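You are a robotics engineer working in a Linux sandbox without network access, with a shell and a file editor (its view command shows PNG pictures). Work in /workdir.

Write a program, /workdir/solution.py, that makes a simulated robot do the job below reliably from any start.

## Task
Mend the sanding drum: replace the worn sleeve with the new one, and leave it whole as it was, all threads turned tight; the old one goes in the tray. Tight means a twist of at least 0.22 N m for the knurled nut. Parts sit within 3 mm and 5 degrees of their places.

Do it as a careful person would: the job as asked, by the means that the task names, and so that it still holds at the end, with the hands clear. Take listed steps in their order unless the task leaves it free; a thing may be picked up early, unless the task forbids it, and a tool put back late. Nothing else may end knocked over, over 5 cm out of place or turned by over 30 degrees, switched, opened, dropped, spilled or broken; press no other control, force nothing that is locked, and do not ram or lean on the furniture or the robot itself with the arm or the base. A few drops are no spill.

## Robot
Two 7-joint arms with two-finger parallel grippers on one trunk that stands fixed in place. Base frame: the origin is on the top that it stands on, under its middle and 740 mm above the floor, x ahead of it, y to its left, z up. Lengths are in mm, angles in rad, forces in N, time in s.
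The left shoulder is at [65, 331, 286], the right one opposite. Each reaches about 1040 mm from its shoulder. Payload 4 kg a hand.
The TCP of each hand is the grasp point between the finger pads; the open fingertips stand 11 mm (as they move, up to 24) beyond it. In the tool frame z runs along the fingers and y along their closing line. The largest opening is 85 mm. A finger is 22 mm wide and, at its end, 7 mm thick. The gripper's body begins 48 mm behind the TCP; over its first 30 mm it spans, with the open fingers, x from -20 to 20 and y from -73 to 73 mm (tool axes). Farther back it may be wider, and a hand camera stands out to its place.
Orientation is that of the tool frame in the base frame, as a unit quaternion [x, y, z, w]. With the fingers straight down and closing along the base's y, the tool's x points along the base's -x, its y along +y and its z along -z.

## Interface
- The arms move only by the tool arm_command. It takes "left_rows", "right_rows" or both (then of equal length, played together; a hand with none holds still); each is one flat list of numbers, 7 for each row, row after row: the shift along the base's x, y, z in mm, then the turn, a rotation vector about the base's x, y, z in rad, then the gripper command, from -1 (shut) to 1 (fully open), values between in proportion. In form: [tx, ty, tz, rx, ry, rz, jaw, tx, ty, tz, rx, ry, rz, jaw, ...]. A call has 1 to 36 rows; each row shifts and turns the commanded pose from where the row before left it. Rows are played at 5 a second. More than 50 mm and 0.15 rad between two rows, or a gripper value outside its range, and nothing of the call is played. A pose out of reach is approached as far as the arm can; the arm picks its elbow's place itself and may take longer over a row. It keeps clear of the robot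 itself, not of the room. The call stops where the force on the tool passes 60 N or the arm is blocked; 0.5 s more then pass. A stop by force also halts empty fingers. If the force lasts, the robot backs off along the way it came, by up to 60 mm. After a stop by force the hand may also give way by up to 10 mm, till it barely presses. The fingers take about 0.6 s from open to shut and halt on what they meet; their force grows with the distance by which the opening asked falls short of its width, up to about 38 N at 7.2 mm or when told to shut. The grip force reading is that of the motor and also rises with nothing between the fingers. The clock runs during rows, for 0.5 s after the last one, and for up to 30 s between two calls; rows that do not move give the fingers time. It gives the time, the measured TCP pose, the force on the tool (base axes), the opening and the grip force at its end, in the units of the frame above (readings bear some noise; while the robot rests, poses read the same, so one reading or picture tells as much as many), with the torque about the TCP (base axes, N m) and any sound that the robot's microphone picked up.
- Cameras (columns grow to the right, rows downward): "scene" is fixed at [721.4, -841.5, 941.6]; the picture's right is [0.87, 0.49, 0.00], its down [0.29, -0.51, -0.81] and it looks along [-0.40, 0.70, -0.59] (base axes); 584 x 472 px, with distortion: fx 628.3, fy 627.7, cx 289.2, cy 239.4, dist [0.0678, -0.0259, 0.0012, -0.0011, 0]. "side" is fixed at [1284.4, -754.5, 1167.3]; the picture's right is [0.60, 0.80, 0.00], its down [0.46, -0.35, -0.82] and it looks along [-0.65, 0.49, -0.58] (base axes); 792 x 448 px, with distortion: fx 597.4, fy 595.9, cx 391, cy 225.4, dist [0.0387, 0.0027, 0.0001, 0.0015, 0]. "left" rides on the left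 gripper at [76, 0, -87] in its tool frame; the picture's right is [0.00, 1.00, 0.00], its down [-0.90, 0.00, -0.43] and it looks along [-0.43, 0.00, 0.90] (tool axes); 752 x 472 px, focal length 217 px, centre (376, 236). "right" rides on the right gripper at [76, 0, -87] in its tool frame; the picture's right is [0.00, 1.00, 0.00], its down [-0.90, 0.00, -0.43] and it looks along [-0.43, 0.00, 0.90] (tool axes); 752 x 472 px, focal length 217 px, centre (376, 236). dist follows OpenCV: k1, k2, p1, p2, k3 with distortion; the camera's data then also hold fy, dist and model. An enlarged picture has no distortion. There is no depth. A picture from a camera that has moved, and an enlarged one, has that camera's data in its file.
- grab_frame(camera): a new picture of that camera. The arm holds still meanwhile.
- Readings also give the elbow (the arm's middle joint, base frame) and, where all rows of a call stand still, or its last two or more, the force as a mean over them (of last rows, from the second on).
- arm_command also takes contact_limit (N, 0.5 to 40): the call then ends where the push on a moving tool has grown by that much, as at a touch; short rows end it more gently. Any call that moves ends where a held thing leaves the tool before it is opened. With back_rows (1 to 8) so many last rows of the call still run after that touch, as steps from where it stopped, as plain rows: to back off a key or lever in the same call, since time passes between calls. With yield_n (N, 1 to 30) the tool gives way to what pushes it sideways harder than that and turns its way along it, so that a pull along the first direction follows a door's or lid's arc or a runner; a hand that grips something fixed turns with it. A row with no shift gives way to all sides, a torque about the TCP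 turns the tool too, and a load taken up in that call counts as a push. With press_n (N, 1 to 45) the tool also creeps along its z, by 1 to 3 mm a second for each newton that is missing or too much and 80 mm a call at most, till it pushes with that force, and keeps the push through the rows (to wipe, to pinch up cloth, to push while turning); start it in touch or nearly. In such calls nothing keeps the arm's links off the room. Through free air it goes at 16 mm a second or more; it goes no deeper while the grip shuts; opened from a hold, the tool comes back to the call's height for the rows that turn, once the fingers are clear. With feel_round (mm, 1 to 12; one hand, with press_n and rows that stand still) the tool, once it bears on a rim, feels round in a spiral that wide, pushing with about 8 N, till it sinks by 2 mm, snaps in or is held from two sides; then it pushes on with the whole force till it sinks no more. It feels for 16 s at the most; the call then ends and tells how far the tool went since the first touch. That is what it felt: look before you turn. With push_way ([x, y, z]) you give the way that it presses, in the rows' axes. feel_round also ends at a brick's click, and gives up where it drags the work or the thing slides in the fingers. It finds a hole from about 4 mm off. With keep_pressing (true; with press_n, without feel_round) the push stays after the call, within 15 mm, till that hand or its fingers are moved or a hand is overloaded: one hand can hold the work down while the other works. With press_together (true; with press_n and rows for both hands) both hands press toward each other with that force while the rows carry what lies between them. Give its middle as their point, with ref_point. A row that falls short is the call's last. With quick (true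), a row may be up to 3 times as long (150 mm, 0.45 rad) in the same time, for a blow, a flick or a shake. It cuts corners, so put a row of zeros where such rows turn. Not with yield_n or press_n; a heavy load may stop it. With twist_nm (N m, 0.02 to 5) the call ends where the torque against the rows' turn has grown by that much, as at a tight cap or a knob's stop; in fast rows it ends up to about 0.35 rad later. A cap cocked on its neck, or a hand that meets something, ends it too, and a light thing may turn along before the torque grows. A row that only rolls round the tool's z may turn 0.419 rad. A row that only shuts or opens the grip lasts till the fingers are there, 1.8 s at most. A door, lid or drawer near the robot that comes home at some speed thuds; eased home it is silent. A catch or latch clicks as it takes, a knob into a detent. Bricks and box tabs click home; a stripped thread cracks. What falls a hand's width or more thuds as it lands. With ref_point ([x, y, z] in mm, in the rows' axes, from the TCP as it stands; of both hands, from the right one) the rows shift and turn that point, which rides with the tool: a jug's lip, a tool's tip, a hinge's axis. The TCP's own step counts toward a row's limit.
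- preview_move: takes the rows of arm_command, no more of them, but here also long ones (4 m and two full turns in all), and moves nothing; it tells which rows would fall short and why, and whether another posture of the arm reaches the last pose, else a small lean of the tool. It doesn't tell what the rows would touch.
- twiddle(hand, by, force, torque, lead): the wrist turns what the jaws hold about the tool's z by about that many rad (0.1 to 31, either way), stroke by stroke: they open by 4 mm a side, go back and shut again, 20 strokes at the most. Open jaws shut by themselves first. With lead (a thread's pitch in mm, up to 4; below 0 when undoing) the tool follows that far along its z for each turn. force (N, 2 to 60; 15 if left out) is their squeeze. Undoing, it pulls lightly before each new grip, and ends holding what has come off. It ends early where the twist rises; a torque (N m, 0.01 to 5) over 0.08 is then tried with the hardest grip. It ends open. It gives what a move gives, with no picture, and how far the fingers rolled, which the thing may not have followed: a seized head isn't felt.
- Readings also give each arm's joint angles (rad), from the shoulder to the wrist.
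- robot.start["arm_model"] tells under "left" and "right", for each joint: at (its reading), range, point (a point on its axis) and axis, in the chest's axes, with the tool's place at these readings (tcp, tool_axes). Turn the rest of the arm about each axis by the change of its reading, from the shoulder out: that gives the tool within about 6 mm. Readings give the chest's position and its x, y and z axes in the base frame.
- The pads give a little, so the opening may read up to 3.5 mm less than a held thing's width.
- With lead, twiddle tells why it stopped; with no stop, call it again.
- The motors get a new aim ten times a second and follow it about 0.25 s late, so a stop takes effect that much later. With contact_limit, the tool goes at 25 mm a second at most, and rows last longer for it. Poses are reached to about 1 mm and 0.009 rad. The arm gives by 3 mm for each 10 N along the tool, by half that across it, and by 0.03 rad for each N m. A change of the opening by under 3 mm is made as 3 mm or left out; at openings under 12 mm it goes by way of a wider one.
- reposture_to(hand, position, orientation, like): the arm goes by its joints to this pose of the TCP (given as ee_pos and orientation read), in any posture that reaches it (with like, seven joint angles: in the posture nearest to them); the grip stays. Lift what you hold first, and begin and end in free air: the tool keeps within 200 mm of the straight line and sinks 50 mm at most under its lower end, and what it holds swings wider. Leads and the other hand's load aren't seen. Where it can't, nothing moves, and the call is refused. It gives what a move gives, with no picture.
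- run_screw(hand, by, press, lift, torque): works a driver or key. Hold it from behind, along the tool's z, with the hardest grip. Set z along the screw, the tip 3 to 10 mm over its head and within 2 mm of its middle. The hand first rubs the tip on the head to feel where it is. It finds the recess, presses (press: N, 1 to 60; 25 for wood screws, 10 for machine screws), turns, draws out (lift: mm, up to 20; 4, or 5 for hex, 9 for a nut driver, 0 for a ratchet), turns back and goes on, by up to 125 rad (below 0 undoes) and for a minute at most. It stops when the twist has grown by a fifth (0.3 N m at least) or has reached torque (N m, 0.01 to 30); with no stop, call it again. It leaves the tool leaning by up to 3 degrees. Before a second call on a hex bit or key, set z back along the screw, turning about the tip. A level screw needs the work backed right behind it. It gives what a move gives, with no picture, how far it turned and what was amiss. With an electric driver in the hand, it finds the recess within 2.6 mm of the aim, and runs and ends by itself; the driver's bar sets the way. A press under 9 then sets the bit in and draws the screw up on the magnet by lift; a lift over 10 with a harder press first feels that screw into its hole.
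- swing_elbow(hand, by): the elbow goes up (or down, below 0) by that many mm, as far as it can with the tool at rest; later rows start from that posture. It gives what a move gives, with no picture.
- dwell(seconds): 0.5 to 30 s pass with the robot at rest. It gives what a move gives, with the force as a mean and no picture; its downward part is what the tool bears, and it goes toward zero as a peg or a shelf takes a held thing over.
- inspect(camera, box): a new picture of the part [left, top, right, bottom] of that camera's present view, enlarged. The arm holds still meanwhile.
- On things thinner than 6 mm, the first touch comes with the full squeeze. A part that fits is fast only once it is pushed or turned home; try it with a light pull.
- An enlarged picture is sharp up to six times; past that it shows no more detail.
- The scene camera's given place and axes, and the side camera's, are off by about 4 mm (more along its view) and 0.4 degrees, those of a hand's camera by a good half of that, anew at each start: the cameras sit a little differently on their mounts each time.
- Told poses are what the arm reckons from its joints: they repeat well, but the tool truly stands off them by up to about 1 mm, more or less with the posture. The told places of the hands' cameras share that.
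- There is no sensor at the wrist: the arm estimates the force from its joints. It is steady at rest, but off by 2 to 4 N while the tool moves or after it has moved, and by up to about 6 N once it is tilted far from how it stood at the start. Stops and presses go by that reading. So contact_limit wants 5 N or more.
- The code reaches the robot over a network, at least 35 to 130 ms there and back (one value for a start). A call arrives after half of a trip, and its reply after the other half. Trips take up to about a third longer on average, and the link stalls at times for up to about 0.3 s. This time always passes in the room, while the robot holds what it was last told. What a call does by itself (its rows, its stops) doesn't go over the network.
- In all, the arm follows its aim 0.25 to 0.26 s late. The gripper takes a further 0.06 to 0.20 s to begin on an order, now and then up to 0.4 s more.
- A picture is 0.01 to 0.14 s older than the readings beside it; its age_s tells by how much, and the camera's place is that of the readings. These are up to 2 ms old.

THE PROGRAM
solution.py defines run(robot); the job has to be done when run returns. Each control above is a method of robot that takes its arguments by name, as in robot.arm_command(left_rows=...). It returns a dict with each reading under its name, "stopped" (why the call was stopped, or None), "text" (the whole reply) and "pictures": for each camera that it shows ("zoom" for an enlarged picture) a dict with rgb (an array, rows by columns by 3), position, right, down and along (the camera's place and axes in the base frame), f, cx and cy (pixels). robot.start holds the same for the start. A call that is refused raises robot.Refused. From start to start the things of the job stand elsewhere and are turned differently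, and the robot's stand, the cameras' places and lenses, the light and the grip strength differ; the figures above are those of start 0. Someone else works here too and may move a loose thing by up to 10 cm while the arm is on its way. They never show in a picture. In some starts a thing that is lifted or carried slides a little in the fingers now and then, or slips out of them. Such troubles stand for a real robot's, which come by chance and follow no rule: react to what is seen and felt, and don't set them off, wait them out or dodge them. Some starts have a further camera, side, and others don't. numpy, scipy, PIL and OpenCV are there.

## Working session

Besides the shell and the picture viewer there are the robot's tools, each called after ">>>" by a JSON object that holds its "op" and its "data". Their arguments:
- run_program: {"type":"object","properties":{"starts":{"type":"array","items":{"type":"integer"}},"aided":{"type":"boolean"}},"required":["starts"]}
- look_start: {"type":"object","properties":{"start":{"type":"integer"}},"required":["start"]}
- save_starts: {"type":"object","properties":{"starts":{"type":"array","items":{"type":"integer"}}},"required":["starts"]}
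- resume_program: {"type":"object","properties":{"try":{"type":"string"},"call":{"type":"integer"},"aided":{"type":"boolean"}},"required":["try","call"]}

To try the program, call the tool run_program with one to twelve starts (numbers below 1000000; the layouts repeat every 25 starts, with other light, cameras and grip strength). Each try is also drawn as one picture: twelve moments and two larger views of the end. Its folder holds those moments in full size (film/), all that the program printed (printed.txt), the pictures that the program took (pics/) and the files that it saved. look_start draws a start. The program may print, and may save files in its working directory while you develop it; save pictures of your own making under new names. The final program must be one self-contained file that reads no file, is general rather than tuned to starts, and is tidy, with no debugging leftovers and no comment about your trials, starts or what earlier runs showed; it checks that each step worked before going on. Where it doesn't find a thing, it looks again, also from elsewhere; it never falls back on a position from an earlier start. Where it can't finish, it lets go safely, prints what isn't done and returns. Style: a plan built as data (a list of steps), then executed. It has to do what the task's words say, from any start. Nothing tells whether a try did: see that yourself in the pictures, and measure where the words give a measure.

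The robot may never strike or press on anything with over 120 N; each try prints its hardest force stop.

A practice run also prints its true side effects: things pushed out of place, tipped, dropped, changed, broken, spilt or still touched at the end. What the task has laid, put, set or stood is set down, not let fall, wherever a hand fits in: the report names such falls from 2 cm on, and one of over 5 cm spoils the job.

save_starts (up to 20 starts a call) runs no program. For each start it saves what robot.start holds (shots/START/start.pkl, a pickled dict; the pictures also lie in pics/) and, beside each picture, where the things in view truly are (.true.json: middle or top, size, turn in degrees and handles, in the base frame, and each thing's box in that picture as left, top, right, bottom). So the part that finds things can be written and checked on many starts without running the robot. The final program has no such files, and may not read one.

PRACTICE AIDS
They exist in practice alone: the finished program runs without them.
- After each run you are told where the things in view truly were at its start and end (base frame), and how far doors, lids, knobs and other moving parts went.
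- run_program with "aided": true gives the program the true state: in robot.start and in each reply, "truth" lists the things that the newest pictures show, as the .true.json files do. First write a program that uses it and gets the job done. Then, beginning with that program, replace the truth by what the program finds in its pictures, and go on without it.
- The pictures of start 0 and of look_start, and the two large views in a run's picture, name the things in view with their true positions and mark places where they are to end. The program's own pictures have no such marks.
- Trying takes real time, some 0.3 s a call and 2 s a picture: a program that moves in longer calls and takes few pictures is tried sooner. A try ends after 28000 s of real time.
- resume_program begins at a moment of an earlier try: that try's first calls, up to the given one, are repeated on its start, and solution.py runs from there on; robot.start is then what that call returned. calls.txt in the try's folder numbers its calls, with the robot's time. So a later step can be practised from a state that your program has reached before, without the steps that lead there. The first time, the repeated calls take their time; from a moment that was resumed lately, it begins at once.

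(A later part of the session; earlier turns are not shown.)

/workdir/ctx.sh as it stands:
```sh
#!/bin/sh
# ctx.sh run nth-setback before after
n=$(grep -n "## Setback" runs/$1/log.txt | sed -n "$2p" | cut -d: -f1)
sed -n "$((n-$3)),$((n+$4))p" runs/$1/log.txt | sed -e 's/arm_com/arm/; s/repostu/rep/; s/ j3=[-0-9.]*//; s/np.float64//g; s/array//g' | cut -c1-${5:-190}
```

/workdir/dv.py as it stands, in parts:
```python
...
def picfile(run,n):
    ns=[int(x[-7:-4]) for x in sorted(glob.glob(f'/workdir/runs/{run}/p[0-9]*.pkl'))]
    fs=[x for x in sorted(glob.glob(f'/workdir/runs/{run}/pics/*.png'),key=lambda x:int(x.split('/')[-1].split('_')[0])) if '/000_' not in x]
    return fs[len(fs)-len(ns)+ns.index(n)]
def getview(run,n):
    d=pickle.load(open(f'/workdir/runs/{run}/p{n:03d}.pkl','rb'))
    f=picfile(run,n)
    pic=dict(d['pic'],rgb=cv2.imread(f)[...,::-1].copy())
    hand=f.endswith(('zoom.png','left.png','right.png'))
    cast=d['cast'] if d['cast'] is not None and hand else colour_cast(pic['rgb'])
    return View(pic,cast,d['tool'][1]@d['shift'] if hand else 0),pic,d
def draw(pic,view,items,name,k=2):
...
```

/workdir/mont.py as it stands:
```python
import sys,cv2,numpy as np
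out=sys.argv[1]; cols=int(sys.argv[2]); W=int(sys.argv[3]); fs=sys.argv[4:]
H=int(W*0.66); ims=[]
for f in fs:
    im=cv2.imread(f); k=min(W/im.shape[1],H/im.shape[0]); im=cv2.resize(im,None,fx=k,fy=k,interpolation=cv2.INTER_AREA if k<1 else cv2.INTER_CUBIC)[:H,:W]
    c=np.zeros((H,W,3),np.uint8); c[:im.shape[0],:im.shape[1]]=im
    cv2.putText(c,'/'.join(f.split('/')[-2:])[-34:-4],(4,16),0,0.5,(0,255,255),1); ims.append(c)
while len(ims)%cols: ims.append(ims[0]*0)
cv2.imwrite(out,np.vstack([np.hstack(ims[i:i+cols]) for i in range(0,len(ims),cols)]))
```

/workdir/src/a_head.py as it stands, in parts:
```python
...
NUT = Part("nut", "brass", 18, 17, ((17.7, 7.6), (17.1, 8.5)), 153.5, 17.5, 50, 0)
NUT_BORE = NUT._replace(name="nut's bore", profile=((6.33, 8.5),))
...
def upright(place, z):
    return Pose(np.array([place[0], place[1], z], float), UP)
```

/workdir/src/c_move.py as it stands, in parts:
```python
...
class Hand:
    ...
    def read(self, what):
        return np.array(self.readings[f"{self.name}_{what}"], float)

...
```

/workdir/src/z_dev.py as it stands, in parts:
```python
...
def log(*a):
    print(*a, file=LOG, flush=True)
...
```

```bash
cd /workdir && cat > seg.sh <<'EOF'
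#!/bin/sh
# seg.sh run from-call to-call [width]
awk -v a=$2 -v b=$3 '{if($1 ~ /^[0-9]+$/) n=$1} n>=a && n<=b' runs/$1/log.txt | sed -e 's/arm_com/arm/; s/repostu/rep/; s/ j3=[-0-9.]*//; s/np.float64//g; s/array//g; s/the force on the tool changed by as much as was asked.*/TOUCH/; s/contact_limit/cl/' | tr -s ' ' | cut -c1-${4:-190}
EOF
chmod +x seg.sh; grep -n "## " runs/022_start10/log.txt | cut -c1-100 | tail -8; n=$(grep -n "## Done: put the ring back" runs/022_start10/log.txt | cut -d: -f1); sed -n "$n,\$p" runs/022_start10/log.txt | grep -v "arm_com l.*Tz=[-0-9.]* j3=[-0-9.]*  *$" | sed -e 's/arm_com/arm/; s/ j3=[-0-9.]*//; s/np.float64//g; s/array//g; s/the force on the tool changed by as much as was asked.*/TOUCH/' | tr -s ' ' | cut -c1-330 | head -70
```

```text
244:## Done: put the ring back.
281:## Done: put the nut back.
358:## Setback while trying to tighten the nut: the nut didn't run down, and has been taken off agai
457:## Setback while trying to tighten the nut: the nut didn't run down, and has been taken off agai
518:## Setback while trying to tighten the nut: the nut doesn't get tight.
555:## Done: tighten the nut.
562:## Done: check the tray and clear the hand away.
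563:## drum [  99.82 -129.23    0.  ] yaw 0.0 cam [-1.89  0.19  0.64] calls 388 clock 899.6 real 999
## Done: put the ring back.
 > whereabouts nut
 < whereabouts (([180.4 , -19.09, 8.54]), ([0., 0., 1.])) cpu 0.0
 > plan_grip nut
 < plan_grip ((0.0), (-0.5061995520499865)) cpu 0.0
 159 t=271.0 repostu l p=[180.6 -18.7 204.9] yaw=-1 tilt=0.3 w=50.8 g=0.0 F=[0.2, -2.6, -0.4] Tz=0.07 
 160 grab_frame left 
 162 inspect left 
 fit nut: [180.26 -19.54 8.51] d=[-0.14 -0.44 -0.03] tilt=[ 0. -0.] share=0.76
 fit nut: [177.46 -19.24 4.21] d=[-2.94 -0.14 -4.32] tilt=[-0.06 0.09] share=1.00
 164 t=276.1 arm l p=[177.5 -19.1 22.4] yaw=-1 tilt=0.2 w=50.8 g=0.1 F=[0.0, -1.4, 1.6] Tz=0.06 {'contact_limit': 9} 
 > lift nut
 166 inspect left [('knurled nut', [180.0, -20.0, 9.0], 1)]
 fit nut: [178.28 -19.55 6.5 ] d=[0.83 0.25 2.29] tilt=[ 1.36 -2.63] share=0.86
 fit nut's bore: [179.01 -19.22 7.33] d=[0.73 0.33 0.83] tilt=[ 1.04 -0.65] share=1.00
 < lift (([-0.31, -0. , 18.79]), ([-0.17, -0. ]), 'bias', ([ 1.54, -0. , -2.5 , 0.02, 0. , 0. ])) cpu 0.0
 169 t=282.1 repostu l p=[ 100. -129.7 236.3] yaw=-0 tilt=0.1 w=36.0 g=33.2 F=[-0.3, -1.7, -1.4] Tz=0.04 
 > measure_hold
 171 inspect left [('knurled nut', [102.0, -129.0, 192.0], 1)]
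 fit nut: [ 99.67 -128.76 189.88] d=[0.35 0.58 1.57] tilt=[-0.62 0.68] share=0.78
 fit nut's bore: [ 101.06 -128.75 191.14] d=[1.39 0.01 1.26] tilt=[0.99 0.58] share=1.00
 < measure_hold (([-0.31, -0. , 18.79]), ([-0.17, -0. ])) cpu 0.0
 173 t=286.1 arm l p=[ 100. -129.2 186.1] yaw=-0 tilt=0.1 w=36.0 g=33.0 F=[0.1, -1.1, 0.2] Tz=0.14 {'contact_limit': 7.0} ["stopped in row 7 (left hand): TOUCH
 174 t=290.8 arm l p=[ 97.6 -129.8 178.6] yaw=-0 tilt=0.5 w=36.0 g=33.4 F=[0.5, -1.6, 0.6] Tz=0.08 {'press_n': 10, 'feel_round': 3, 'push_way': [0, 0, -1]} ['the left tool went since the first touch: [-2.3, -0.6, -7.5]', 'stopped in row 5 (left hand): it sank and bears again, or is held from two sides; the commanded pose is now 
 175 t=291.5 arm l p=[ 97.6 -129.8 178.6] yaw=-0 tilt=0.5 w=36.0 g=33.5 F=[0.5, -1.4, 0.4] Tz=0.07 {'contact_limit': 7.0} 
 178 inspect left [('knurled nut', [100.0, -130.0, 164.0], 0)]
 fit nut: [ 97.71 -129.36 159.96] d=[-2.12 -0.13 -4.04] tilt=[-0. 0.] share=0.97
## Done: put the nut back.
 > whereabouts nut
 < whereabouts (([ 97.71, -129.36, 159.96]), ([-0., 0., 1.])) cpu 0.0
 179 t=294.8 repostu l p=[ 99.9 -129. 214.7] yaw=-0 tilt=0.3 w=50.0 g=0.1 F=[0.0, 0.1, 0.5] Tz=0.03 
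 180 inspect left 
 fit nut: [ 99.8 -129.39 163.24] d=[-0.02 -0.16 3.29] tilt=[-0. -0.] share=0.68
 fit nut: [ 97.7 -129.56 160.38] d=[-2.13 -0.34 0.43] tilt=[-0.27 0.1 ] share=0.98
 181 t=297.1 arm l p=[ 99.8 -129.3 178.4] yaw=-0 tilt=0.2 w=50.0 g=0.1 F=[1.1, -0.8, 0.5] Tz=0.0 {'contact_limit': 9} 
 195 inspect left [('knurled nut', [100.0, -130.0, 161.0], 0)]
 fit nut: [ 99.97 -129.27 160.79] d=[ 0.15 -0.04 3.75] tilt=[0. 0.] share=0.91
 196 t=340.7 twiddle l p=[ 100.4 -130.3 173.9] yaw=-57 tilt=0.2 w=52.0 g=0.1 F=[-1.0, 0.6, 2.0] Tz=0.07 {'by': 2.0, 'force': 20, 'torque': 0.4, 'lead': 1.75} ['fingers rolled: 2.007', 'strokes: 2']
 198 inspect left [('knurled nut', [100.0, -130.0, 160.0], 0)]
 fit nut: [ 100.01 -129.3 160.22] d=[ 0.19 -0.08 -0.57] tilt=[0. 0.] share=0.92
 199 t=358.4 twiddle l p=[ 100.4 -130.1 178.5] yaw=-56 tilt=0.0 w=53.3 g=0.1 F=[-0.9, 0.4, 0.0] Tz=-0.04 {'by': 2.0, 'force': 20, 'torque': 0.4, 'lead': 1.75} ['fingers rolled: 2.007', 'strokes: 2']
 201 inspect left 
 fit nut: [ 100. -129.29 159.54] d=[ 0.18 -0.06 -0.69] tilt=[0. 0.] share=0.93
 202 t=376.1 twiddle l p=[ 100.4 -129.8 177.1] yaw=-56 tilt=0.2 w=53.6 g=0.1 F=[-0.4, -1.1, -0.4] Tz=-0.07 {'by': 2.0, 'force': 20, 'torque': 0.4, 'lead': 1.75} ['fingers rolled: 2.007', 'strokes: 2']
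 204 inspect left [('knurled nut', [100.0, -130.0, 159.0], 0)]
 fit nut: [ 100.01 -129.28 158.69] d=[ 0.19 -0.05 -0.84] tilt=[0. 0.] share=0.94
 205 t=393.9 twiddle l p=[ 100.6 -130.7 176.9] yaw=-56 tilt=0.1 w=54.0 g=0.0 F=[-1.0, -0.5, -0.1] Tz=0.1 {'by': 2.0, 'force': 20, 'torque': 0.4, 'lead': 1.75} ['fingers rolled: 2.007', 'strokes: 2']
 207 inspect left [('knurled nut', [100.0, -130.0, 158.0], 0)]
 fit nut: [ 100.01 -129.28 158.61] d=[ 0.18 -0.06 -0.08] tilt=[0. 0.] share=0.95
 > whereabouts nut
 < whereabouts (([ 100.01, -129.28, 158.61]), ([0., 0., 1.])) cpu 0.0
 210 t=401.8 repostu l p=[ 100.2 -129.4 215. ] yaw=-0 tilt=0.2 w=50.0 g=0.1 F=[1.0, -1.6, 0.3] Tz=-0.08 
 211 inspect left 
 fit nut: [ 99.84 -129.34 157.77] d=[ 0.02 -0.11 -0.84] tilt=[ 0. -0.] share=0.76
 fit nut: [ 97.51 -129.41 154.52] d=[-2.32 -0.18 -4.09] tilt=[-0.28 0.07] share=0.98
 212 t=404.3 arm l p=[ 100.2 -129.1 171. ] yaw=0 tilt=0.1 w=50.0 g=0.1 F=[0.7, -0.2, 1.1] Tz=0.13 {'contact_limit': 9} 
 226 inspect left [('knurled nut', [100.0, -130.0, 162.0], 0)]
 fit nut: [ 99.93 -129.24 161.67] d=[ 0.11 -0.02 3.8 ] tilt=[ 0. -0.] share=0.93
 234 t=459.5 arm l p=[ 99.8 -129.5 188.9] yaw=57 tilt=0.2 w=35.3 g=32.4 F=[-0.8, -1.4, -1.6] Tz=0.0 {'contact_limit': 7} 
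 > lift nut
 235 inspect left [('knurled nut', [100.0, -129.0, 171.0], 0)]
 fit nut: [ 99.71 -129.34 169.9 ] d=[-0.07 0.21 -1.5 ] tilt=[0.81 1.66] share=0.96
 fit nut's bore: [ 99.82 -129.24 170.31] d=[0.11 0.09 0.41] tilt=[0.42 0.8 ] share=1.00
 < lift (([ 0. , 0. , 17.5]), ([-0., 0.]), 'bias', ([ 0.28, -0. , 1.09, 0.01, -0. , 0. ])) cpu 0.0
## Setback while trying to tighten the nut: the nut didn't run down, and has been taken off again.
 > recover
 239 t=465.1 repostu l p=[ 100.2 -129. 240. ] yaw=-0 tilt=0.2 w=35.3 g=33.3 F=[-0.6, -2.0, -0.2] Tz=0.0 
 > measure_hold
 241 inspect left [('knurled nut', [100.0, -130.0, 187.0], 0)]
 fit nut: [ 97.91 -128.81 184.72] d=[-1.95 0.89 -2.68] tilt=[-0.97 -0.11] share=0.83
```

```bash
cd /workdir && cat > /tmp/a.py <<'EOF'
exec(open('dv.py').read())
fs=[]
for n,c in ((162,(180.3,-19.5,8.5)),(180,(99.8,-129.3,164)),(211,(99.8,-129.3,158)),(195,(99.8,-129.3,161)),(171,(101.5,-129,192)),(166,(180,-19.5,8.5))):
    v,pic,d=getview('022_start10',n)
    draw(pic,v,[(NUT,upright(c,c[2])),(NUT_BORE,upright(c,c[2]))],f'/tmp/n{n}.png',1); fs.append(f'/tmp/n{n}.png')
os.system('python mont.py /tmp/m.png 3 640 '+' '.join(fs))
EOF
python /tmp/a.py; n=$(grep -n "## Setback while trying to tighten the nut: the nut didn't" runs/022_start10/log.txt | tail -1| cut -d: -f1); sed -n "$n,\$p" runs/022_start10/log.txt | grep "twiddle\|fit nut:\|##\|inspect" | sed -e 's/arm_com/arm/; s/ j3=[-0-9.]*//; s/np.float64//g; s/array//g; s/{.*}//' | tr -s ' ' | cut -c1-250 | tail -48
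```

```text
## Setback while trying to tighten the nut: the nut didn't run down, and has been taken off again.
 316 inspect left [('knurled nut', [101.0, -129.0, 188.0], 0)]
 fit nut: [ 98.45 -128.72 185.17] d=[-1.82 0.61 -2.23] tilt=[-0.97 -0.28] share=0.90
 321 inspect left [('knurled nut', [100.0, -130.0, 164.0], 0)]
 fit nut: [ 97.51 -129.25 159.92] d=[-2.32 -0.02 -4.08] tilt=[-0. 0.] share=0.96
 323 inspect left 
 fit nut: [ 99.83 -129.43 163.12] d=[ 0.01 -0.21 3.19] tilt=[ 0. -0.] share=0.71
 fit nut: [ 97.61 -129.55 160.13] d=[-2.21 -0.32 0.21] tilt=[-0.32 0.07] share=0.95
 338 inspect left [('knurled nut', [100.0, -130.0, 161.0], 0)]
 fit nut: [ 100.03 -129.34 160.33] d=[ 0.2 -0.11 3.54] tilt=[0. 0.] share=0.88
 339 t=720.2 twiddle l p=[ 100.6 -130.3 172.9] yaw=-57 tilt=0.1 w=53.6 g=0.1 F=[-0.7, -0.4, 0.6] Tz=0.0 ['fingers rolled: 2.007', 'strokes: 2']
 341 inspect left [('knurled nut', [100.0, -130.0, 160.0], 0)]
 fit nut: [ 100.03 -129.3 160.12] d=[ 0.2 -0.08 -0.21] tilt=[0. 0.] share=0.92
 342 t=730.9 twiddle l p=[ 100.1 -130.5 177.6] yaw=-57 tilt=0.1 w=53.6 g=0.1 F=[-1.6, -0.7, -0.5] Tz=-0.11 ['fingers rolled: 2.007', 'strokes: 2']
 344 inspect left 
 fit nut: [ 100.03 -129.32 159.43] d=[ 0.21 -0.09 -0.69] tilt=[0. 0.] share=0.91
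 345 t=748.8 twiddle l p=[ 101.1 -131.2 177.4] yaw=-57 tilt=0.1 w=52.4 g=0.0 F=[1.4, -0.9, 0.4] Tz=-0.05 ['fingers rolled: 2.007', 'strokes: 2']
 347 inspect left [('knurled nut', [100.0, -130.0, 159.0], 0)]
 fit nut: [ 100.05 -129.34 158.84] d=[ 0.22 -0.11 -0.59] tilt=[0. 0.] share=0.90
 348 t=766.8 twiddle l p=[ 100.1 -129.9 176.9] yaw=-56 tilt=0.4 w=53.6 g=0.0 F=[-0.9, 0.0, 0.0] Tz=0.04 ['fingers rolled: 2.007', 'strokes: 2']
 350 inspect left [('knurled nut', [100.0, -130.0, 158.0], 0)]
 fit nut: [ 99.98 -129.25 158.42] d=[ 0.15 -0.03 -0.42] tilt=[0. 0.] share=0.93
 351 t=784.5 twiddle l p=[ 100. -129.6 175.8] yaw=-56 tilt=0.3 w=54.0 g=0.1 F=[-0.7, -0.3, 0.1] Tz=0.0 ['fingers rolled: 2.007', 'strokes: 2']
 353 inspect left 
 fit nut: [ 100.01 -129.29 157.7 ] d=[ 0.18 -0.06 -0.71] tilt=[0. 0.] share=0.92
 354 t=802.3 twiddle l p=[ 100.7 -130.4 175.4] yaw=-56 tilt=0.2 w=54.0 g=0.2 F=[-1.7, -1.8, -1.1] Tz=0.01 ['fingers rolled: 2.007', 'strokes: 2']
 356 inspect left [('knurled nut', [100.0, -130.0, 157.0], 0)]
 fit nut: [ 99.99 -129.27 157.35] d=[ 0.17 -0.04 -0.35] tilt=[0. 0.] share=0.93
## Setback while trying to tighten the nut: the nut doesn't get tight.
 362 inspect left 
 fit nut: [ 99.88 -129.38 157.03] d=[ 0.06 -0.15 -0.32] tilt=[ 0. -0.] share=0.90
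 375 inspect left [('knurled nut', [100.0, -130.0, 155.0], 0)]
 fit nut: [ 100. -129.28 154.29] d=[ 0.18 -0.05 0.05] tilt=[0. 0.] share=0.92
 376 t=851.2 twiddle l p=[ 100.4 -130.2 170.8] yaw=-57 tilt=0.0 w=53.6 g=0.1 F=[-0.9, -2.2, 0.3] Tz=-0.02 ['fingers rolled: 2.007', 'strokes: 2']
 378 inspect left [('knurled nut', [100.0, -130.0, 154.0], 0)]
 fit nut: [ 99.99 -129.27 153.72] d=[ 0.17 -0.05 -0.57] tilt=[0. 0.] share=0.93
 379 t=869.0 twiddle l p=[ 100.9 -130.6 172. ] yaw=-56 tilt=0.3 w=53.3 g=0.0 F=[0.8, -1.9, -1.6] Tz=-0.09 ['fingers rolled: 2.007', 'strokes: 2']
 381 inspect left [('knurled nut', [100.0, -130.0, 153.0], 0)]
 fit nut: [ 100.03 -129.31 153.3 ] d=[ 0.2 -0.08 -0.42] tilt=[0. 0.] share=0.92
 382 t=891.9 twiddle l p=[ 100. -130.1 171.1] yaw=44 tilt=0.2 w=53.6 g=0.0 F=[-1.8, -1.1, -0.5] Tz=-0.1 ['fingers rolled: 0.175', 'strokes: 3', 'stopped: the twist at the wrist rose to the torque asked for']
 384 inspect left 
 fit nut: [ 100. -129.29 153.47] d=[ 0.18 -0.06 0.17] tilt=[0. 0.] share=0.92
## Done: tighten the nut.
## Done: check the tray and clear the hand away.
## drum [ 99.82 -129.23 0. ] yaw 0.0 cam [-1.89 0.19 0.64] calls 388 clock 899.6 real 999
```

View /tmp/m.png

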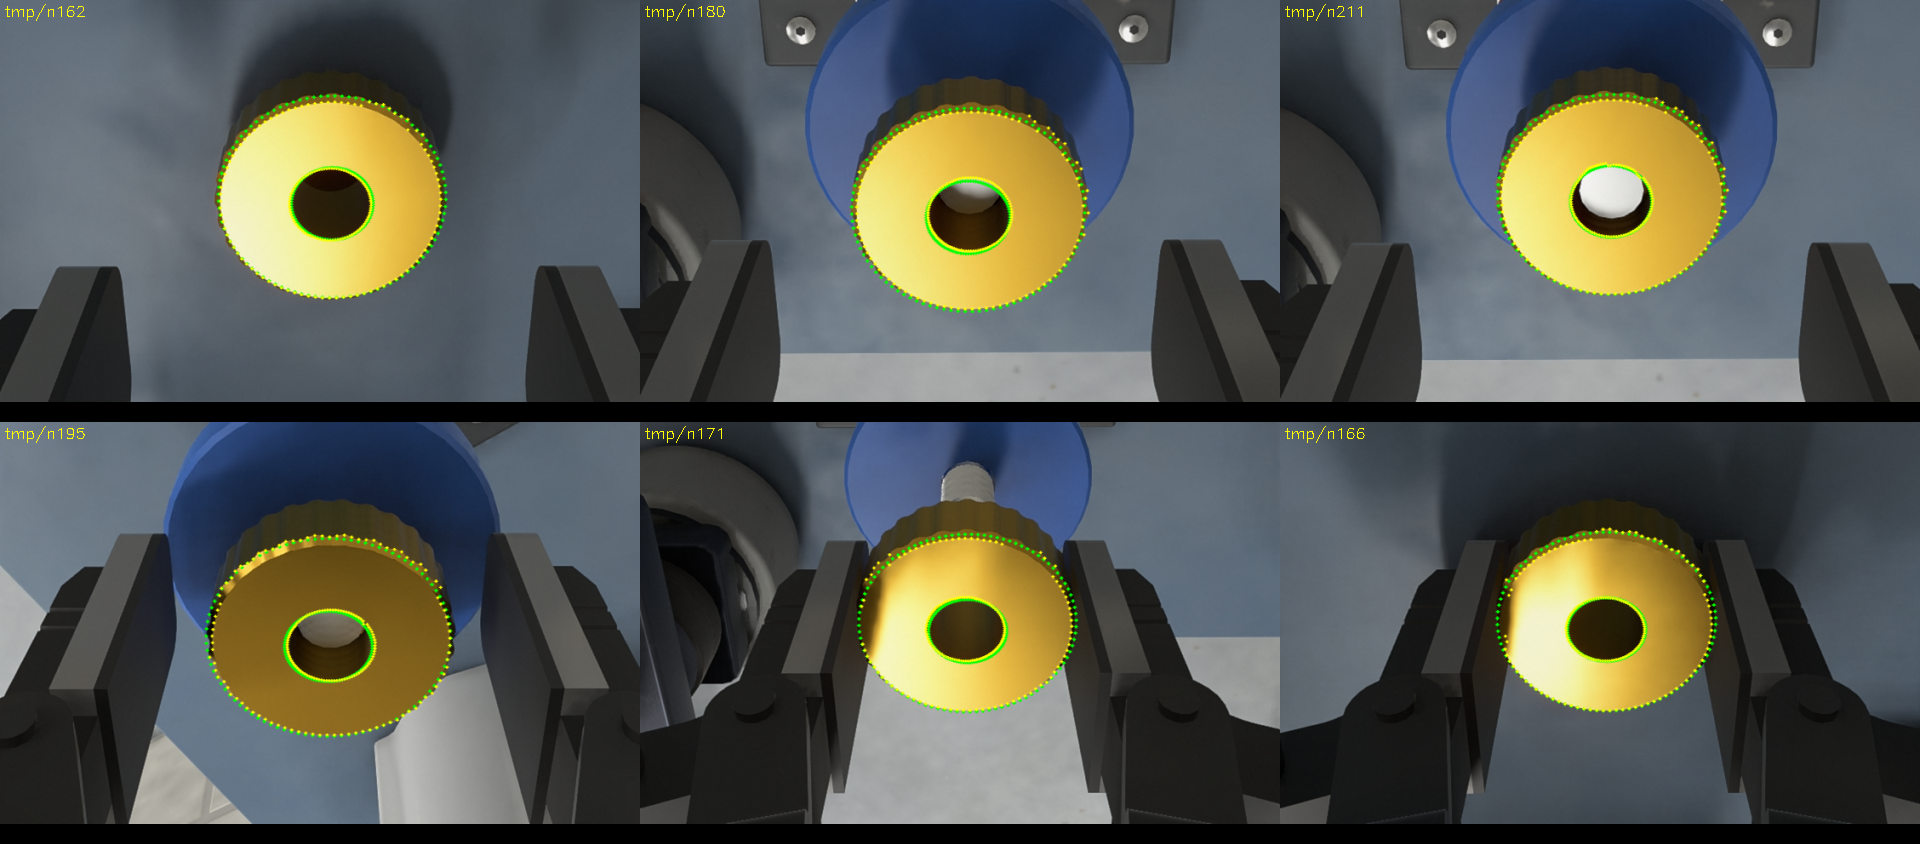

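```bash
cd /workdir && ./ctx.sh 022_start35 1 12 0 230; n=$(grep -n "## Setback" runs/022_start35/log.txt | head -1| cut -d: -f1); sed -n "$n,\$p" runs/022_start35/log.txt | grep -v "arm_com l.*Tz=[-0-9.]* j3=[-0-9.]*  *$\|None None" | sed -e 's/arm_com/arm/; s/ j3=[-0-9.]*//; s/np.float64//g; s/array//g; s/the force on the tool changed by as much as was asked.*/TOUCH/; s/{.by.*}//' | tr -s ' ' | cut -c1-200 | head -130
```

```text
        fit nut: [200.19 -39.24   8.52] d=[-0.31 -0.35  0.02] tilt=[0. 0.] share=0.99
 163 t=276.0 arm l p=[200.5 -38.6  71.1] yaw=28 tilt=0.2 w=49.6 g=0.1 F=[0.9, 1.3, 1.2] Tz=-0.07  
 164 t=278.4 arm l p=[200.4 -38.6  26.1] yaw=28 tilt=0.1 w=49.6 g=0.1 F=[0.4, 1.0, 0.9] Tz=0.04 {'contact_limit': 9} 
 165 t=280.0 arm l p=[200.3 -38.5  26.2] yaw=28 tilt=0.1 w=35.5 g=39.7 F=[0.4, 1.4, 1.5] Tz=-0.01  
  > lift nut
 166 inspect left [('knurled nut', [200.0, -39.0, 9.0], 1)]
        fit nut: [198.61 -39.17   7.32] d=[-1.32 -0.43 -1.2 ] tilt=[1.97 0.39] share=0.95
        fit nut's bore: [198.86 -39.05   7.88] d=[0.25 0.12 0.56] tilt=[ 1.15 -0.17] share=1.00
 167 t=281.5 arm l p=[200.7 -39.   71.3] yaw=28 tilt=0.1 w=35.5 g=39.6 F=[-0.4, -0.3, -0.4] Tz=-0.1  
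  < lift (([-0.44,  0.  , 17.68]), ([-0.03,  0.  ]), 'bias', ([-1.09, -0.  ,  0.64,  0.02,  0.  ,  0.  ])) cpu 0.0
 168 t=283.3 arm l p=[200.2 -38.9 235.7] yaw=28 tilt=0.1 w=35.5 g=40.1 F=[0.1, -0.3, -0.3] Tz=-0.11  
 169 t=284.7 rep l p=[ 127.4 -110.4  237.3] yaw=6 tilt=0.2 w=0.0 g=31.1 F=[0.7, -0.1, -0.1] Tz=-0.05  ['heard: thud', 'stopped (left hand): the held thing left the tool; the commanded pose is now the measured one']
## Setback while trying to put the nut back: the left arm stopped: stopped (left hand): the held thing left the tool; the commanded pose is now the measured one.
## Setback while trying to put the nut back: the left arm stopped: stopped (left hand): the held thing left the tool; the commanded pose is now the measured one.
 > recover
 > whereabouts nut
 171 t=287.1 repostu l p=[ 127.8 -110.5 300.5] yaw=7 tilt=0.1 w=14.1 g=0.0 F=[0.8, 0.4, 1.4] Tz=-0.02 
 172 grab_frame left [('knurled nut', [168.0, -134.0, 9.0], 180), ('leaflet', [356.0, -250.0, 133.0], 0)]
 173 t=291.1 repostu l p=[ 127.6 -110.3 299.7] yaw=69 tilt=0.2 w=14.1 g=0.1 F=[0.3, 0.3, 1.0] Tz=0.07 
 174 grab_frame left 
 spot brass in 2: [ 168.93 -131.2 8.5 ] [0. 0. 1.] score=0.85
 spot brass in 2: [ 298.6 -416.6 18. ] [0.36 0.93 0. ] score=0.57
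 175 inspect left 
 fit nut: [ 168.22 -130.93 8.47] d=[-0.71 0.27 -0.03] tilt=[-0. -0.] share=0.85
 < whereabouts (([ 168.22, -130.93, 8.47]), ([-0., -0., 1.])) cpu 0.2
 > plan_grip nut
 < plan_grip ((-11.382914173245444), (-0.03574943348018442)) cpu 0.1
 177 t=297.7 repostu l p=[ 168.4 -131. 204.5] yaw=-0 tilt=11.6 w=49.9 g=0.1 F=[0.7, 0.7, -0.5] Tz=0.09 
 178 grab_frame left 
 180 inspect left 
 fit nut: [ 172.39 -132.36 8.42] d=[ 4.17 -1.42 -0.05] tilt=[-0. 0.] share=0.53
 fit nut: [ 167.24 -133.25 1.97] d=[-0.99 -2.31 -6.5 ] tilt=[ 0.5 -3.15] share=1.00
 182 t=303.6 arm l p=[ 167.1 -135.7 23.6] yaw=-0 tilt=12.2 w=50.4 g=1.5 F=[-0.4, 0.0, 7.6] Tz=0.04 {'contact_limit': 9} 
 > lift nut
 184 inspect left [('knurled nut', [168.0, -138.0, 9.0], 179)]
 fit nut: [ 165.22 -137.24 1.12] d=[-2.01 0.65 -0.67] tilt=[ 4.36 -0.14] share=0.89
 fit nut's bore: [ 165.51 -137.4 1.05] d=[ 0.29 -0.16 -0.07] tilt=[ 4.76 -0.19] share=0.05
 < lift (([ 4.15, -0. , 23.58]), ([-11.48, 0. ]), 'bias', ([-1.53, -0. , 1.1 , 0.05, -0. , -0.01])) cpu 0.0
 187 t=309.9 repostu l p=[ 100.6 -129.5 241.1] yaw=-0 tilt=11.7 w=34.7 g=40.0 F=[0.4, 0.0, -0.9] Tz=-0.04 
 > measure_hold
 189 inspect left [('knurled nut', [101.0, -129.0, 194.0], 178)]
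 fit nut: [ 94.06 -128.05 187.28] d=[-5.82 1.3 0.1 ] tilt=[-12.06 -8.18] share=0.55
 fit nut: [ 96.78 -128.93 185.98] d=[-1.27 0.4 7.62] tilt=[0.71 1.48] share=0.89
 fit nut's bore: [ 96.41 -128.75 190.13] d=[-0.38 0.18 4.16] tilt=[2.63 1.34] share=1.00
 < measure_hold (([ 1.67, -0.61, 20.28]), ([-11.93, -1.45])) cpu 0.1
 191 t=313.6 arm l p=[ 102.4 -131. 189. ] yaw=-0 tilt=12.3 w=34.7 g=39.5 F=[0.4, 0.2, 1.3] Tz=0.15 {'contact_limit': 7.0} ["stopped in row 8 (left hand): TOUCH
 192 t=318.6 arm l p=[ 100. -130.1 170.5] yaw=0 tilt=11.7 w=34.7 g=39.8 F=[0.9, 0.7, 1.6] Tz=0.09 {'press_n': 10, 'feel_round': 3, 'push_way': [0, 0, -1]} ['the left tool went since the first touch: [
 193 t=319.7 arm l p=[ 100. -130.5 180.7] yaw=0 tilt=11.9 w=34.7 g=39.9 F=[0.8, 0.2, -0.5] Tz=-0.05 {'contact_limit': 7.0} 
 196 inspect left [('knurled nut', [100.0, -130.0, 154.0], 180)]
 fit nut: [ 99.96 -129.52 163.59] d=[-0.05 -0.02 -0.41] tilt=[ 0. -0.] share=0.18
 fit nut: [ 90.69 -129.27 138.47] d=[ -9.31 0.23 -25.53] tilt=[-15.67 1.73] share=0.68
## Setback while trying to put the nut back: the nut is not in its place.
 > recover
 > whereabouts nut
 < whereabouts (([ 90.69, -129.27, 138.47]), ([-0.27, 0.03, 0.96])) cpu 0.0
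 > plan_grip nut
 < plan_grip ((0.0), (-6.306192885789348)) cpu 0.0
 199 t=326.3 repostu l p=[ 85.3 -129.5 204.9] yaw=-6 tilt=16.0 w=50.4 g=0.1 F=[-0.1, 0.0, 0.9] Tz=0.03 
 200 inspect left 
 fit nut: [ 97.19 -129.71 138.49] d=[ 6.5 -0.44 0.02] tilt=[-15.67 1.73] share=0.47
 fit nut: [ 92.11 -128.9 127.36] d=[ 1.41 0.37 -11.11] tilt=[-30.3 7.89] share=0.53
## Setback while trying to put the nut back: the nut is not where it was expected.
 > recover
 > whereabouts nut
 202 t=329.3 repostu l p=[ 85.6 -128.8 300.1] yaw=-6 tilt=0.1 w=64.3 g=0.1 F=[0.3, 0.1, 0.5] Tz=-0.08 
 203 grab_frame left 
 204 t=333.3 repostu l p=[ 86. -128.5 299.9] yaw=57 tilt=0.3 w=64.3 g=0.0 F=[0.7, -0.4, 0.8] Tz=-0.04 
 205 grab_frame left 
 spot brass in 2: [ 308. -410.68 8.5 ] [0. 0. 1.] score=0.00
 spot brass in 2: [ 306.42 -417.46 18. ] [0.14 0.99 0. ] score=0.00
 spot brass in 2: [ 102.3 -128.36 153.5 ] [0. 0. 1.] score=0.86
 spot brass in 2: [ 104.17 -127.79 162.5 ] [0. 0. 1.] score=0.73
 spot brass in 2: [ 106.16 -127.46 171.5 ] [0. 0. 1.] score=0.60
 206 inspect left 
 fit nut: [ 100.7 -128.77 150.46] d=[-1.6 -0.42 -3.04] tilt=[-0. -0.] share=1.00
 207 t=337.3 repostu l p=[ 99.9 -129.5 230. ] yaw=0 tilt=0.1 w=64.3 g=0.0 F=[-0.1, 1.0, 0.6] Tz=0.09 
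 208 inspect left 
 fit nut: [ 100.58 -129.73 148.82] d=[-0.12 -0.96 -1.64] tilt=[ 0. -0.] share=0.97
 < whereabouts (([ 100.58, -129.73, 148.82]), ([ 0., -0., 1.])) cpu 0.3
## Done: put the nut back.
 > whereabouts nut
 < whereabouts (([ 100.58, -129.73, 148.82]), ([ 0., -0., 1.])) cpu 0.0
 210 t=339.3 repostu l p=[ 100. -129.6 214.6] yaw=0 tilt=0.1 w=49.9 g=0.1 F=[0.1, 0.0, 0.7] Tz=0.08 
 211 inspect left 
 fit nut: [ 100.08 -129.56 147.88] d=[ 0.08 -0.06 -0.94] tilt=[ 0. -0.] share=0.99
 212 t=341.9 arm l p=[ 99.7 -130.3 166. ] yaw=0 tilt=0.0 w=50.4 g=0.5 F=[0.0, 1.9, 5.0] Tz=-0.02 {'contact_limit': 9} 
 214 t=352.1 twiddle l p=[ 100.1 -129.6 168.6] yaw=-57 tilt=0.1 w=53.6 g=0.0 F=[0.8, 0.2, 0.8] Tz=-0.09 ['fingers rolled: 2.007', 'strokes: 2']
 216 inspect left [('knurled nut', [100.0, -130.0, 153.0], 180)]
 fit nut: [ 99.99 -129.39 147.65] d=[-0.02 0.11 -0.23] tilt=[0. 0.] share=0.95
 217 t=370.1 twiddle l p=[ 98.9 -129.7 168.3] yaw=-56 tilt=0.4 w=52.0 g=0.0 F=[0.6, -0.3, -0.1] Tz=0.06 ['fingers rolled: 2.007', 'strokes: 2']
 219 inspect left [('knurled nut', [99.0, -130.0, 153.0], 180)]
 fit nut: [ 99.83 -129.36 148.35] d=[-0.18 0.13 0.71] tilt=[0. 0.] share=0.90
 220 t=388.1 twiddle l p=[ 99.7 -129.6 168.3] yaw=-56 tilt=0.0 w=53.1 g=0.1 F=[0.5, 0.1, 0.4] Tz=0.04 ['fingers rolled: 2.007', 'strokes: 2']
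 222 inspect left [('knurled nut', [100.0, -130.0, 154.0], 180)]
 fit nut: [ 100.05 -129.44 147.86] d=[ 0.04 0.06 -0.5 ] tilt=[0. 0.] share=0.91
 223 t=405.8 twiddle l p=[ 99. -129.3 167.7] yaw=-56 tilt=0.4 w=54.1 g=0.1 F=[0.1, -0.1, 0.9] Tz=-0.02 ['fingers rolled: 2.007', 'strokes: 2']
 225 inspect left [('knurled nut', [100.0, -129.0, 154.0], 180)]
 fit nut: [ 99.95 -129.38 147.97] d=[-0.06 0.12 0.11] tilt=[0. 0.] share=0.93
 226 t=423.9 twiddle l p=[ 99.3 -129.9 168.3] yaw=-56 tilt=0.3 w=54.1 g=0.0 F=[0.6, 0.4, 1.3] Tz=-0.04 ['fingers rolled: 2.007', 'strokes: 2']
 228 inspect left [('knurled nut', [99.0, -130.0, 153.0], 180)]
 fit nut: [ 99.85 -129.36 148.31] d=[-0.16 0.13 0.34] tilt=[0. 0.] share=0.92
 229 t=442.0 twiddle l p=[ 99.8 -129.8 167.7] yaw=-56 tilt=0.1 w=54.1 g=0.0 F=[0.1, 0.8, -0.7] Tz=0.0 ['fingers rolled: 2.007', 'strokes: 2']
 231 inspect left [('knurled nut', [100.0, -129.0, 154.0], 180)]
 fit nut: [ 99.98 -129.36 147.93] d=[-0.02 0.14 -0.39] tilt=[0. 0.] share=0.96
## Setback while trying to tighten the nut: the nut doesn't get tight.
 > recover
 > whereabouts nut
 < whereabouts (([ 99.98, -129.36, 147.93]), ([0., 0., 1.])) cpu 0.0
 236 t=451.8 repostu l p=[ 99.5 -129.4 214.4] yaw=0 tilt=0.3 w=49.9 g=0.1 F=[0.7, -0.1, -0.4] Tz=-0.08 
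 237 inspect left 
 fit nut: [ 100.04 -129.3 148.26] d=[0.03 0.2 0.33] tilt=[0. 0.] share=0.99
 238 t=454.5 arm l p=[ 99.7 -129.7 165.8] yaw=0 tilt=0.3 w=49.9 g=0.5 F=[1.6, -0.6, 1.1] Tz=0.09 {'contact_limit': 9} 
 240 t=464.1 twiddle l p=[ 99.8 -130.2 168.7] yaw=-57 tilt=0.1 w=52.5 g=0.1 F=[1.3, -0.1, 0.5] Tz=0.02 ['fingers rolled: 2.007', 'strokes: 2']
 242 inspect left [('knurled nut', [100.0, -130.0, 154.0], 180)]
 fit nut: [ 100.21 -129.61 148.41] d=[ 0.2 -0.11 0.16] tilt=[0. 0.] share=0.92
 243 t=481.8 twiddle l p=[ 99.3 -129.6 168.4] yaw=-56 tilt=0.1 w=53.1 g=0.1 F=[0.2, -0.1, 1.4] Tz=-0.15 ['fingers rolled: 2.007', 'strokes: 2']
 245 inspect left [('knurled nut', [99.0, -130.0, 154.0], 180)]
 fit nut: [ 99.88 -129.34 148.38] d=[-0.13 0.16 -0.03] tilt=[0. 0.] share=0.91
 246 t=500.1 twiddle l p=[ 99.4 -129.1 168.3] yaw=-56 tilt=0.3 w=53.6 g=0.2 F=[-0.2, 0.2, 0.7] Tz=-0.08 ['fingers rolled: 2.007', 'strokes: 2']
 248 inspect left [('knurled nut', [100.0, -130.0, 154.0], 180)]
 fit nut: [ 99.91 -129.37 148.02] d=[-0.1 0.13 -0.36] tilt=[0. 0.] share=0.92
 249 t=517.8 twiddle l p=[ 99.6 -129.2 168. ] yaw=-56 tilt=0.7 w=54.1 g=0.1 F=[0.3, -1.0, 1.1] Tz=-0.02 ['fingers rolled: 2.007', 'strokes: 2']
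 251 inspect left [('knurled nut', [100.0, -130.0, 153.0], 180)]
 fit nut: [ 100.01 -129.41 148.08] d=[-0. 0.08 0.06] tilt=[0. 0.] share=0.93
 252 t=536.1 twiddle l p=[ 99.1 -129.9 168.4] yaw=-56 tilt=0.5 w=54.1 g=0.1 F=[0.0, -0.1, 0.0] Tz=-0.09 ['fingers rolled: 2.007', 'strokes: 2']
 254 inspect left [('knurled nut', [99.0, -130.0, 153.0], 180)]
 fit nut: [ 99.81 -129.37 148.76] d=[-0.2 0.12 0.68] tilt=[-0. 0.] share=0.85
 255 t=553.7 twiddle l p=[ 99.7 -129.5 168. ] yaw=-56 tilt=0.0 w=53.6 g=0.0 F=[1.0, -0.1, 1.1] Tz=-0.16 ['fingers rolled: 2.007', 'strokes: 2']
 257 inspect left [('knurled nut', [100.0, -129.0, 153.0], 180)]
 fit nut: [ 99.97 -129.38 147.56] d=[-0.03 0.11 -1.2 ] tilt=[0. 0.] share=0.95
## Setback while trying to tighten the nut: the nut doesn't get tight.
 > recover
 > whereabouts nut
 < whereabouts (([ 99.97, -129.38, 147.56]), ([0., 0., 1.])) cpu 0.0
 262 t=563.8 repostu l p=[ 100.3 -129.8 214.5] yaw=0 tilt=0.1 w=50.4 g=0.0 F=[0.1, -0.3, 0.7] Tz=-0.11 
 263 inspect left [('knurled nut', [100.0, -129.0, 154.0], 180)]
 fit nut: [ 100.03 -129.25 148.48] d=[0.02 0.24 0.91] tilt=[0. 0.] share=0.98
 264 t=566.5 arm l p=[ 99.9 -129.9 165.9] yaw=0 tilt=0.1 w=50.9 g=0.3 F=[-0.5, -0.6, 2.4] Tz=0.09 {'contact_limit': 9} 
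 266 t=576.1 twiddle l p=[ 99.2 -129.9 168.4] yaw=-57 tilt=0.0 w=54.1 g=0.1 F=[0.2, 0.7, -1.5] Tz=0.03 ['fingers rolled: 2.007', 'strokes: 2']
 268 inspect left [('knurled nut', [100.0, -131.0, 154.0], 180)]
 fit nut: [ 100.16 -129.58 148.8 ] d=[ 0.15 -0.09 0.33] tilt=[0. 0.] share=0.88
 269 t=593.8 twiddle l p=[ 100.4 -129.9 168. ] yaw=-56 tilt=0.2 w=54.1 g=0.1 F=[0.1, 0.0, 0.5] Tz=-0.1 ['fingers rolled: 2.007', 'strokes: 2']
 271 inspect left [('knurled nut', [100.0, -129.0, 154.0], 180)]
```

```bash
cd /workdir && grep -n "leaflet" runs/022_start35/log.txt | cut -c1-200 | head; cat > /tmp/a.py <<'EOF'
exec(open('dv.py').read())
fs=[picfile('022_start35',n) for n in (175,180,184,189,196,211)]
os.system('python mont.py /tmp/m.png 3 640 '+' '.join(fs))
EOF
python /tmp/a.py
```

```text
7:   7 grab_frame left [('leaflet', [351.0, -248.0, 133.0], 0)]
270: 172 grab_frame left [('knurled nut', [168.0, -134.0, 9.0], 180), ('leaflet', [356.0, -250.0, 133.0], 0)]
```

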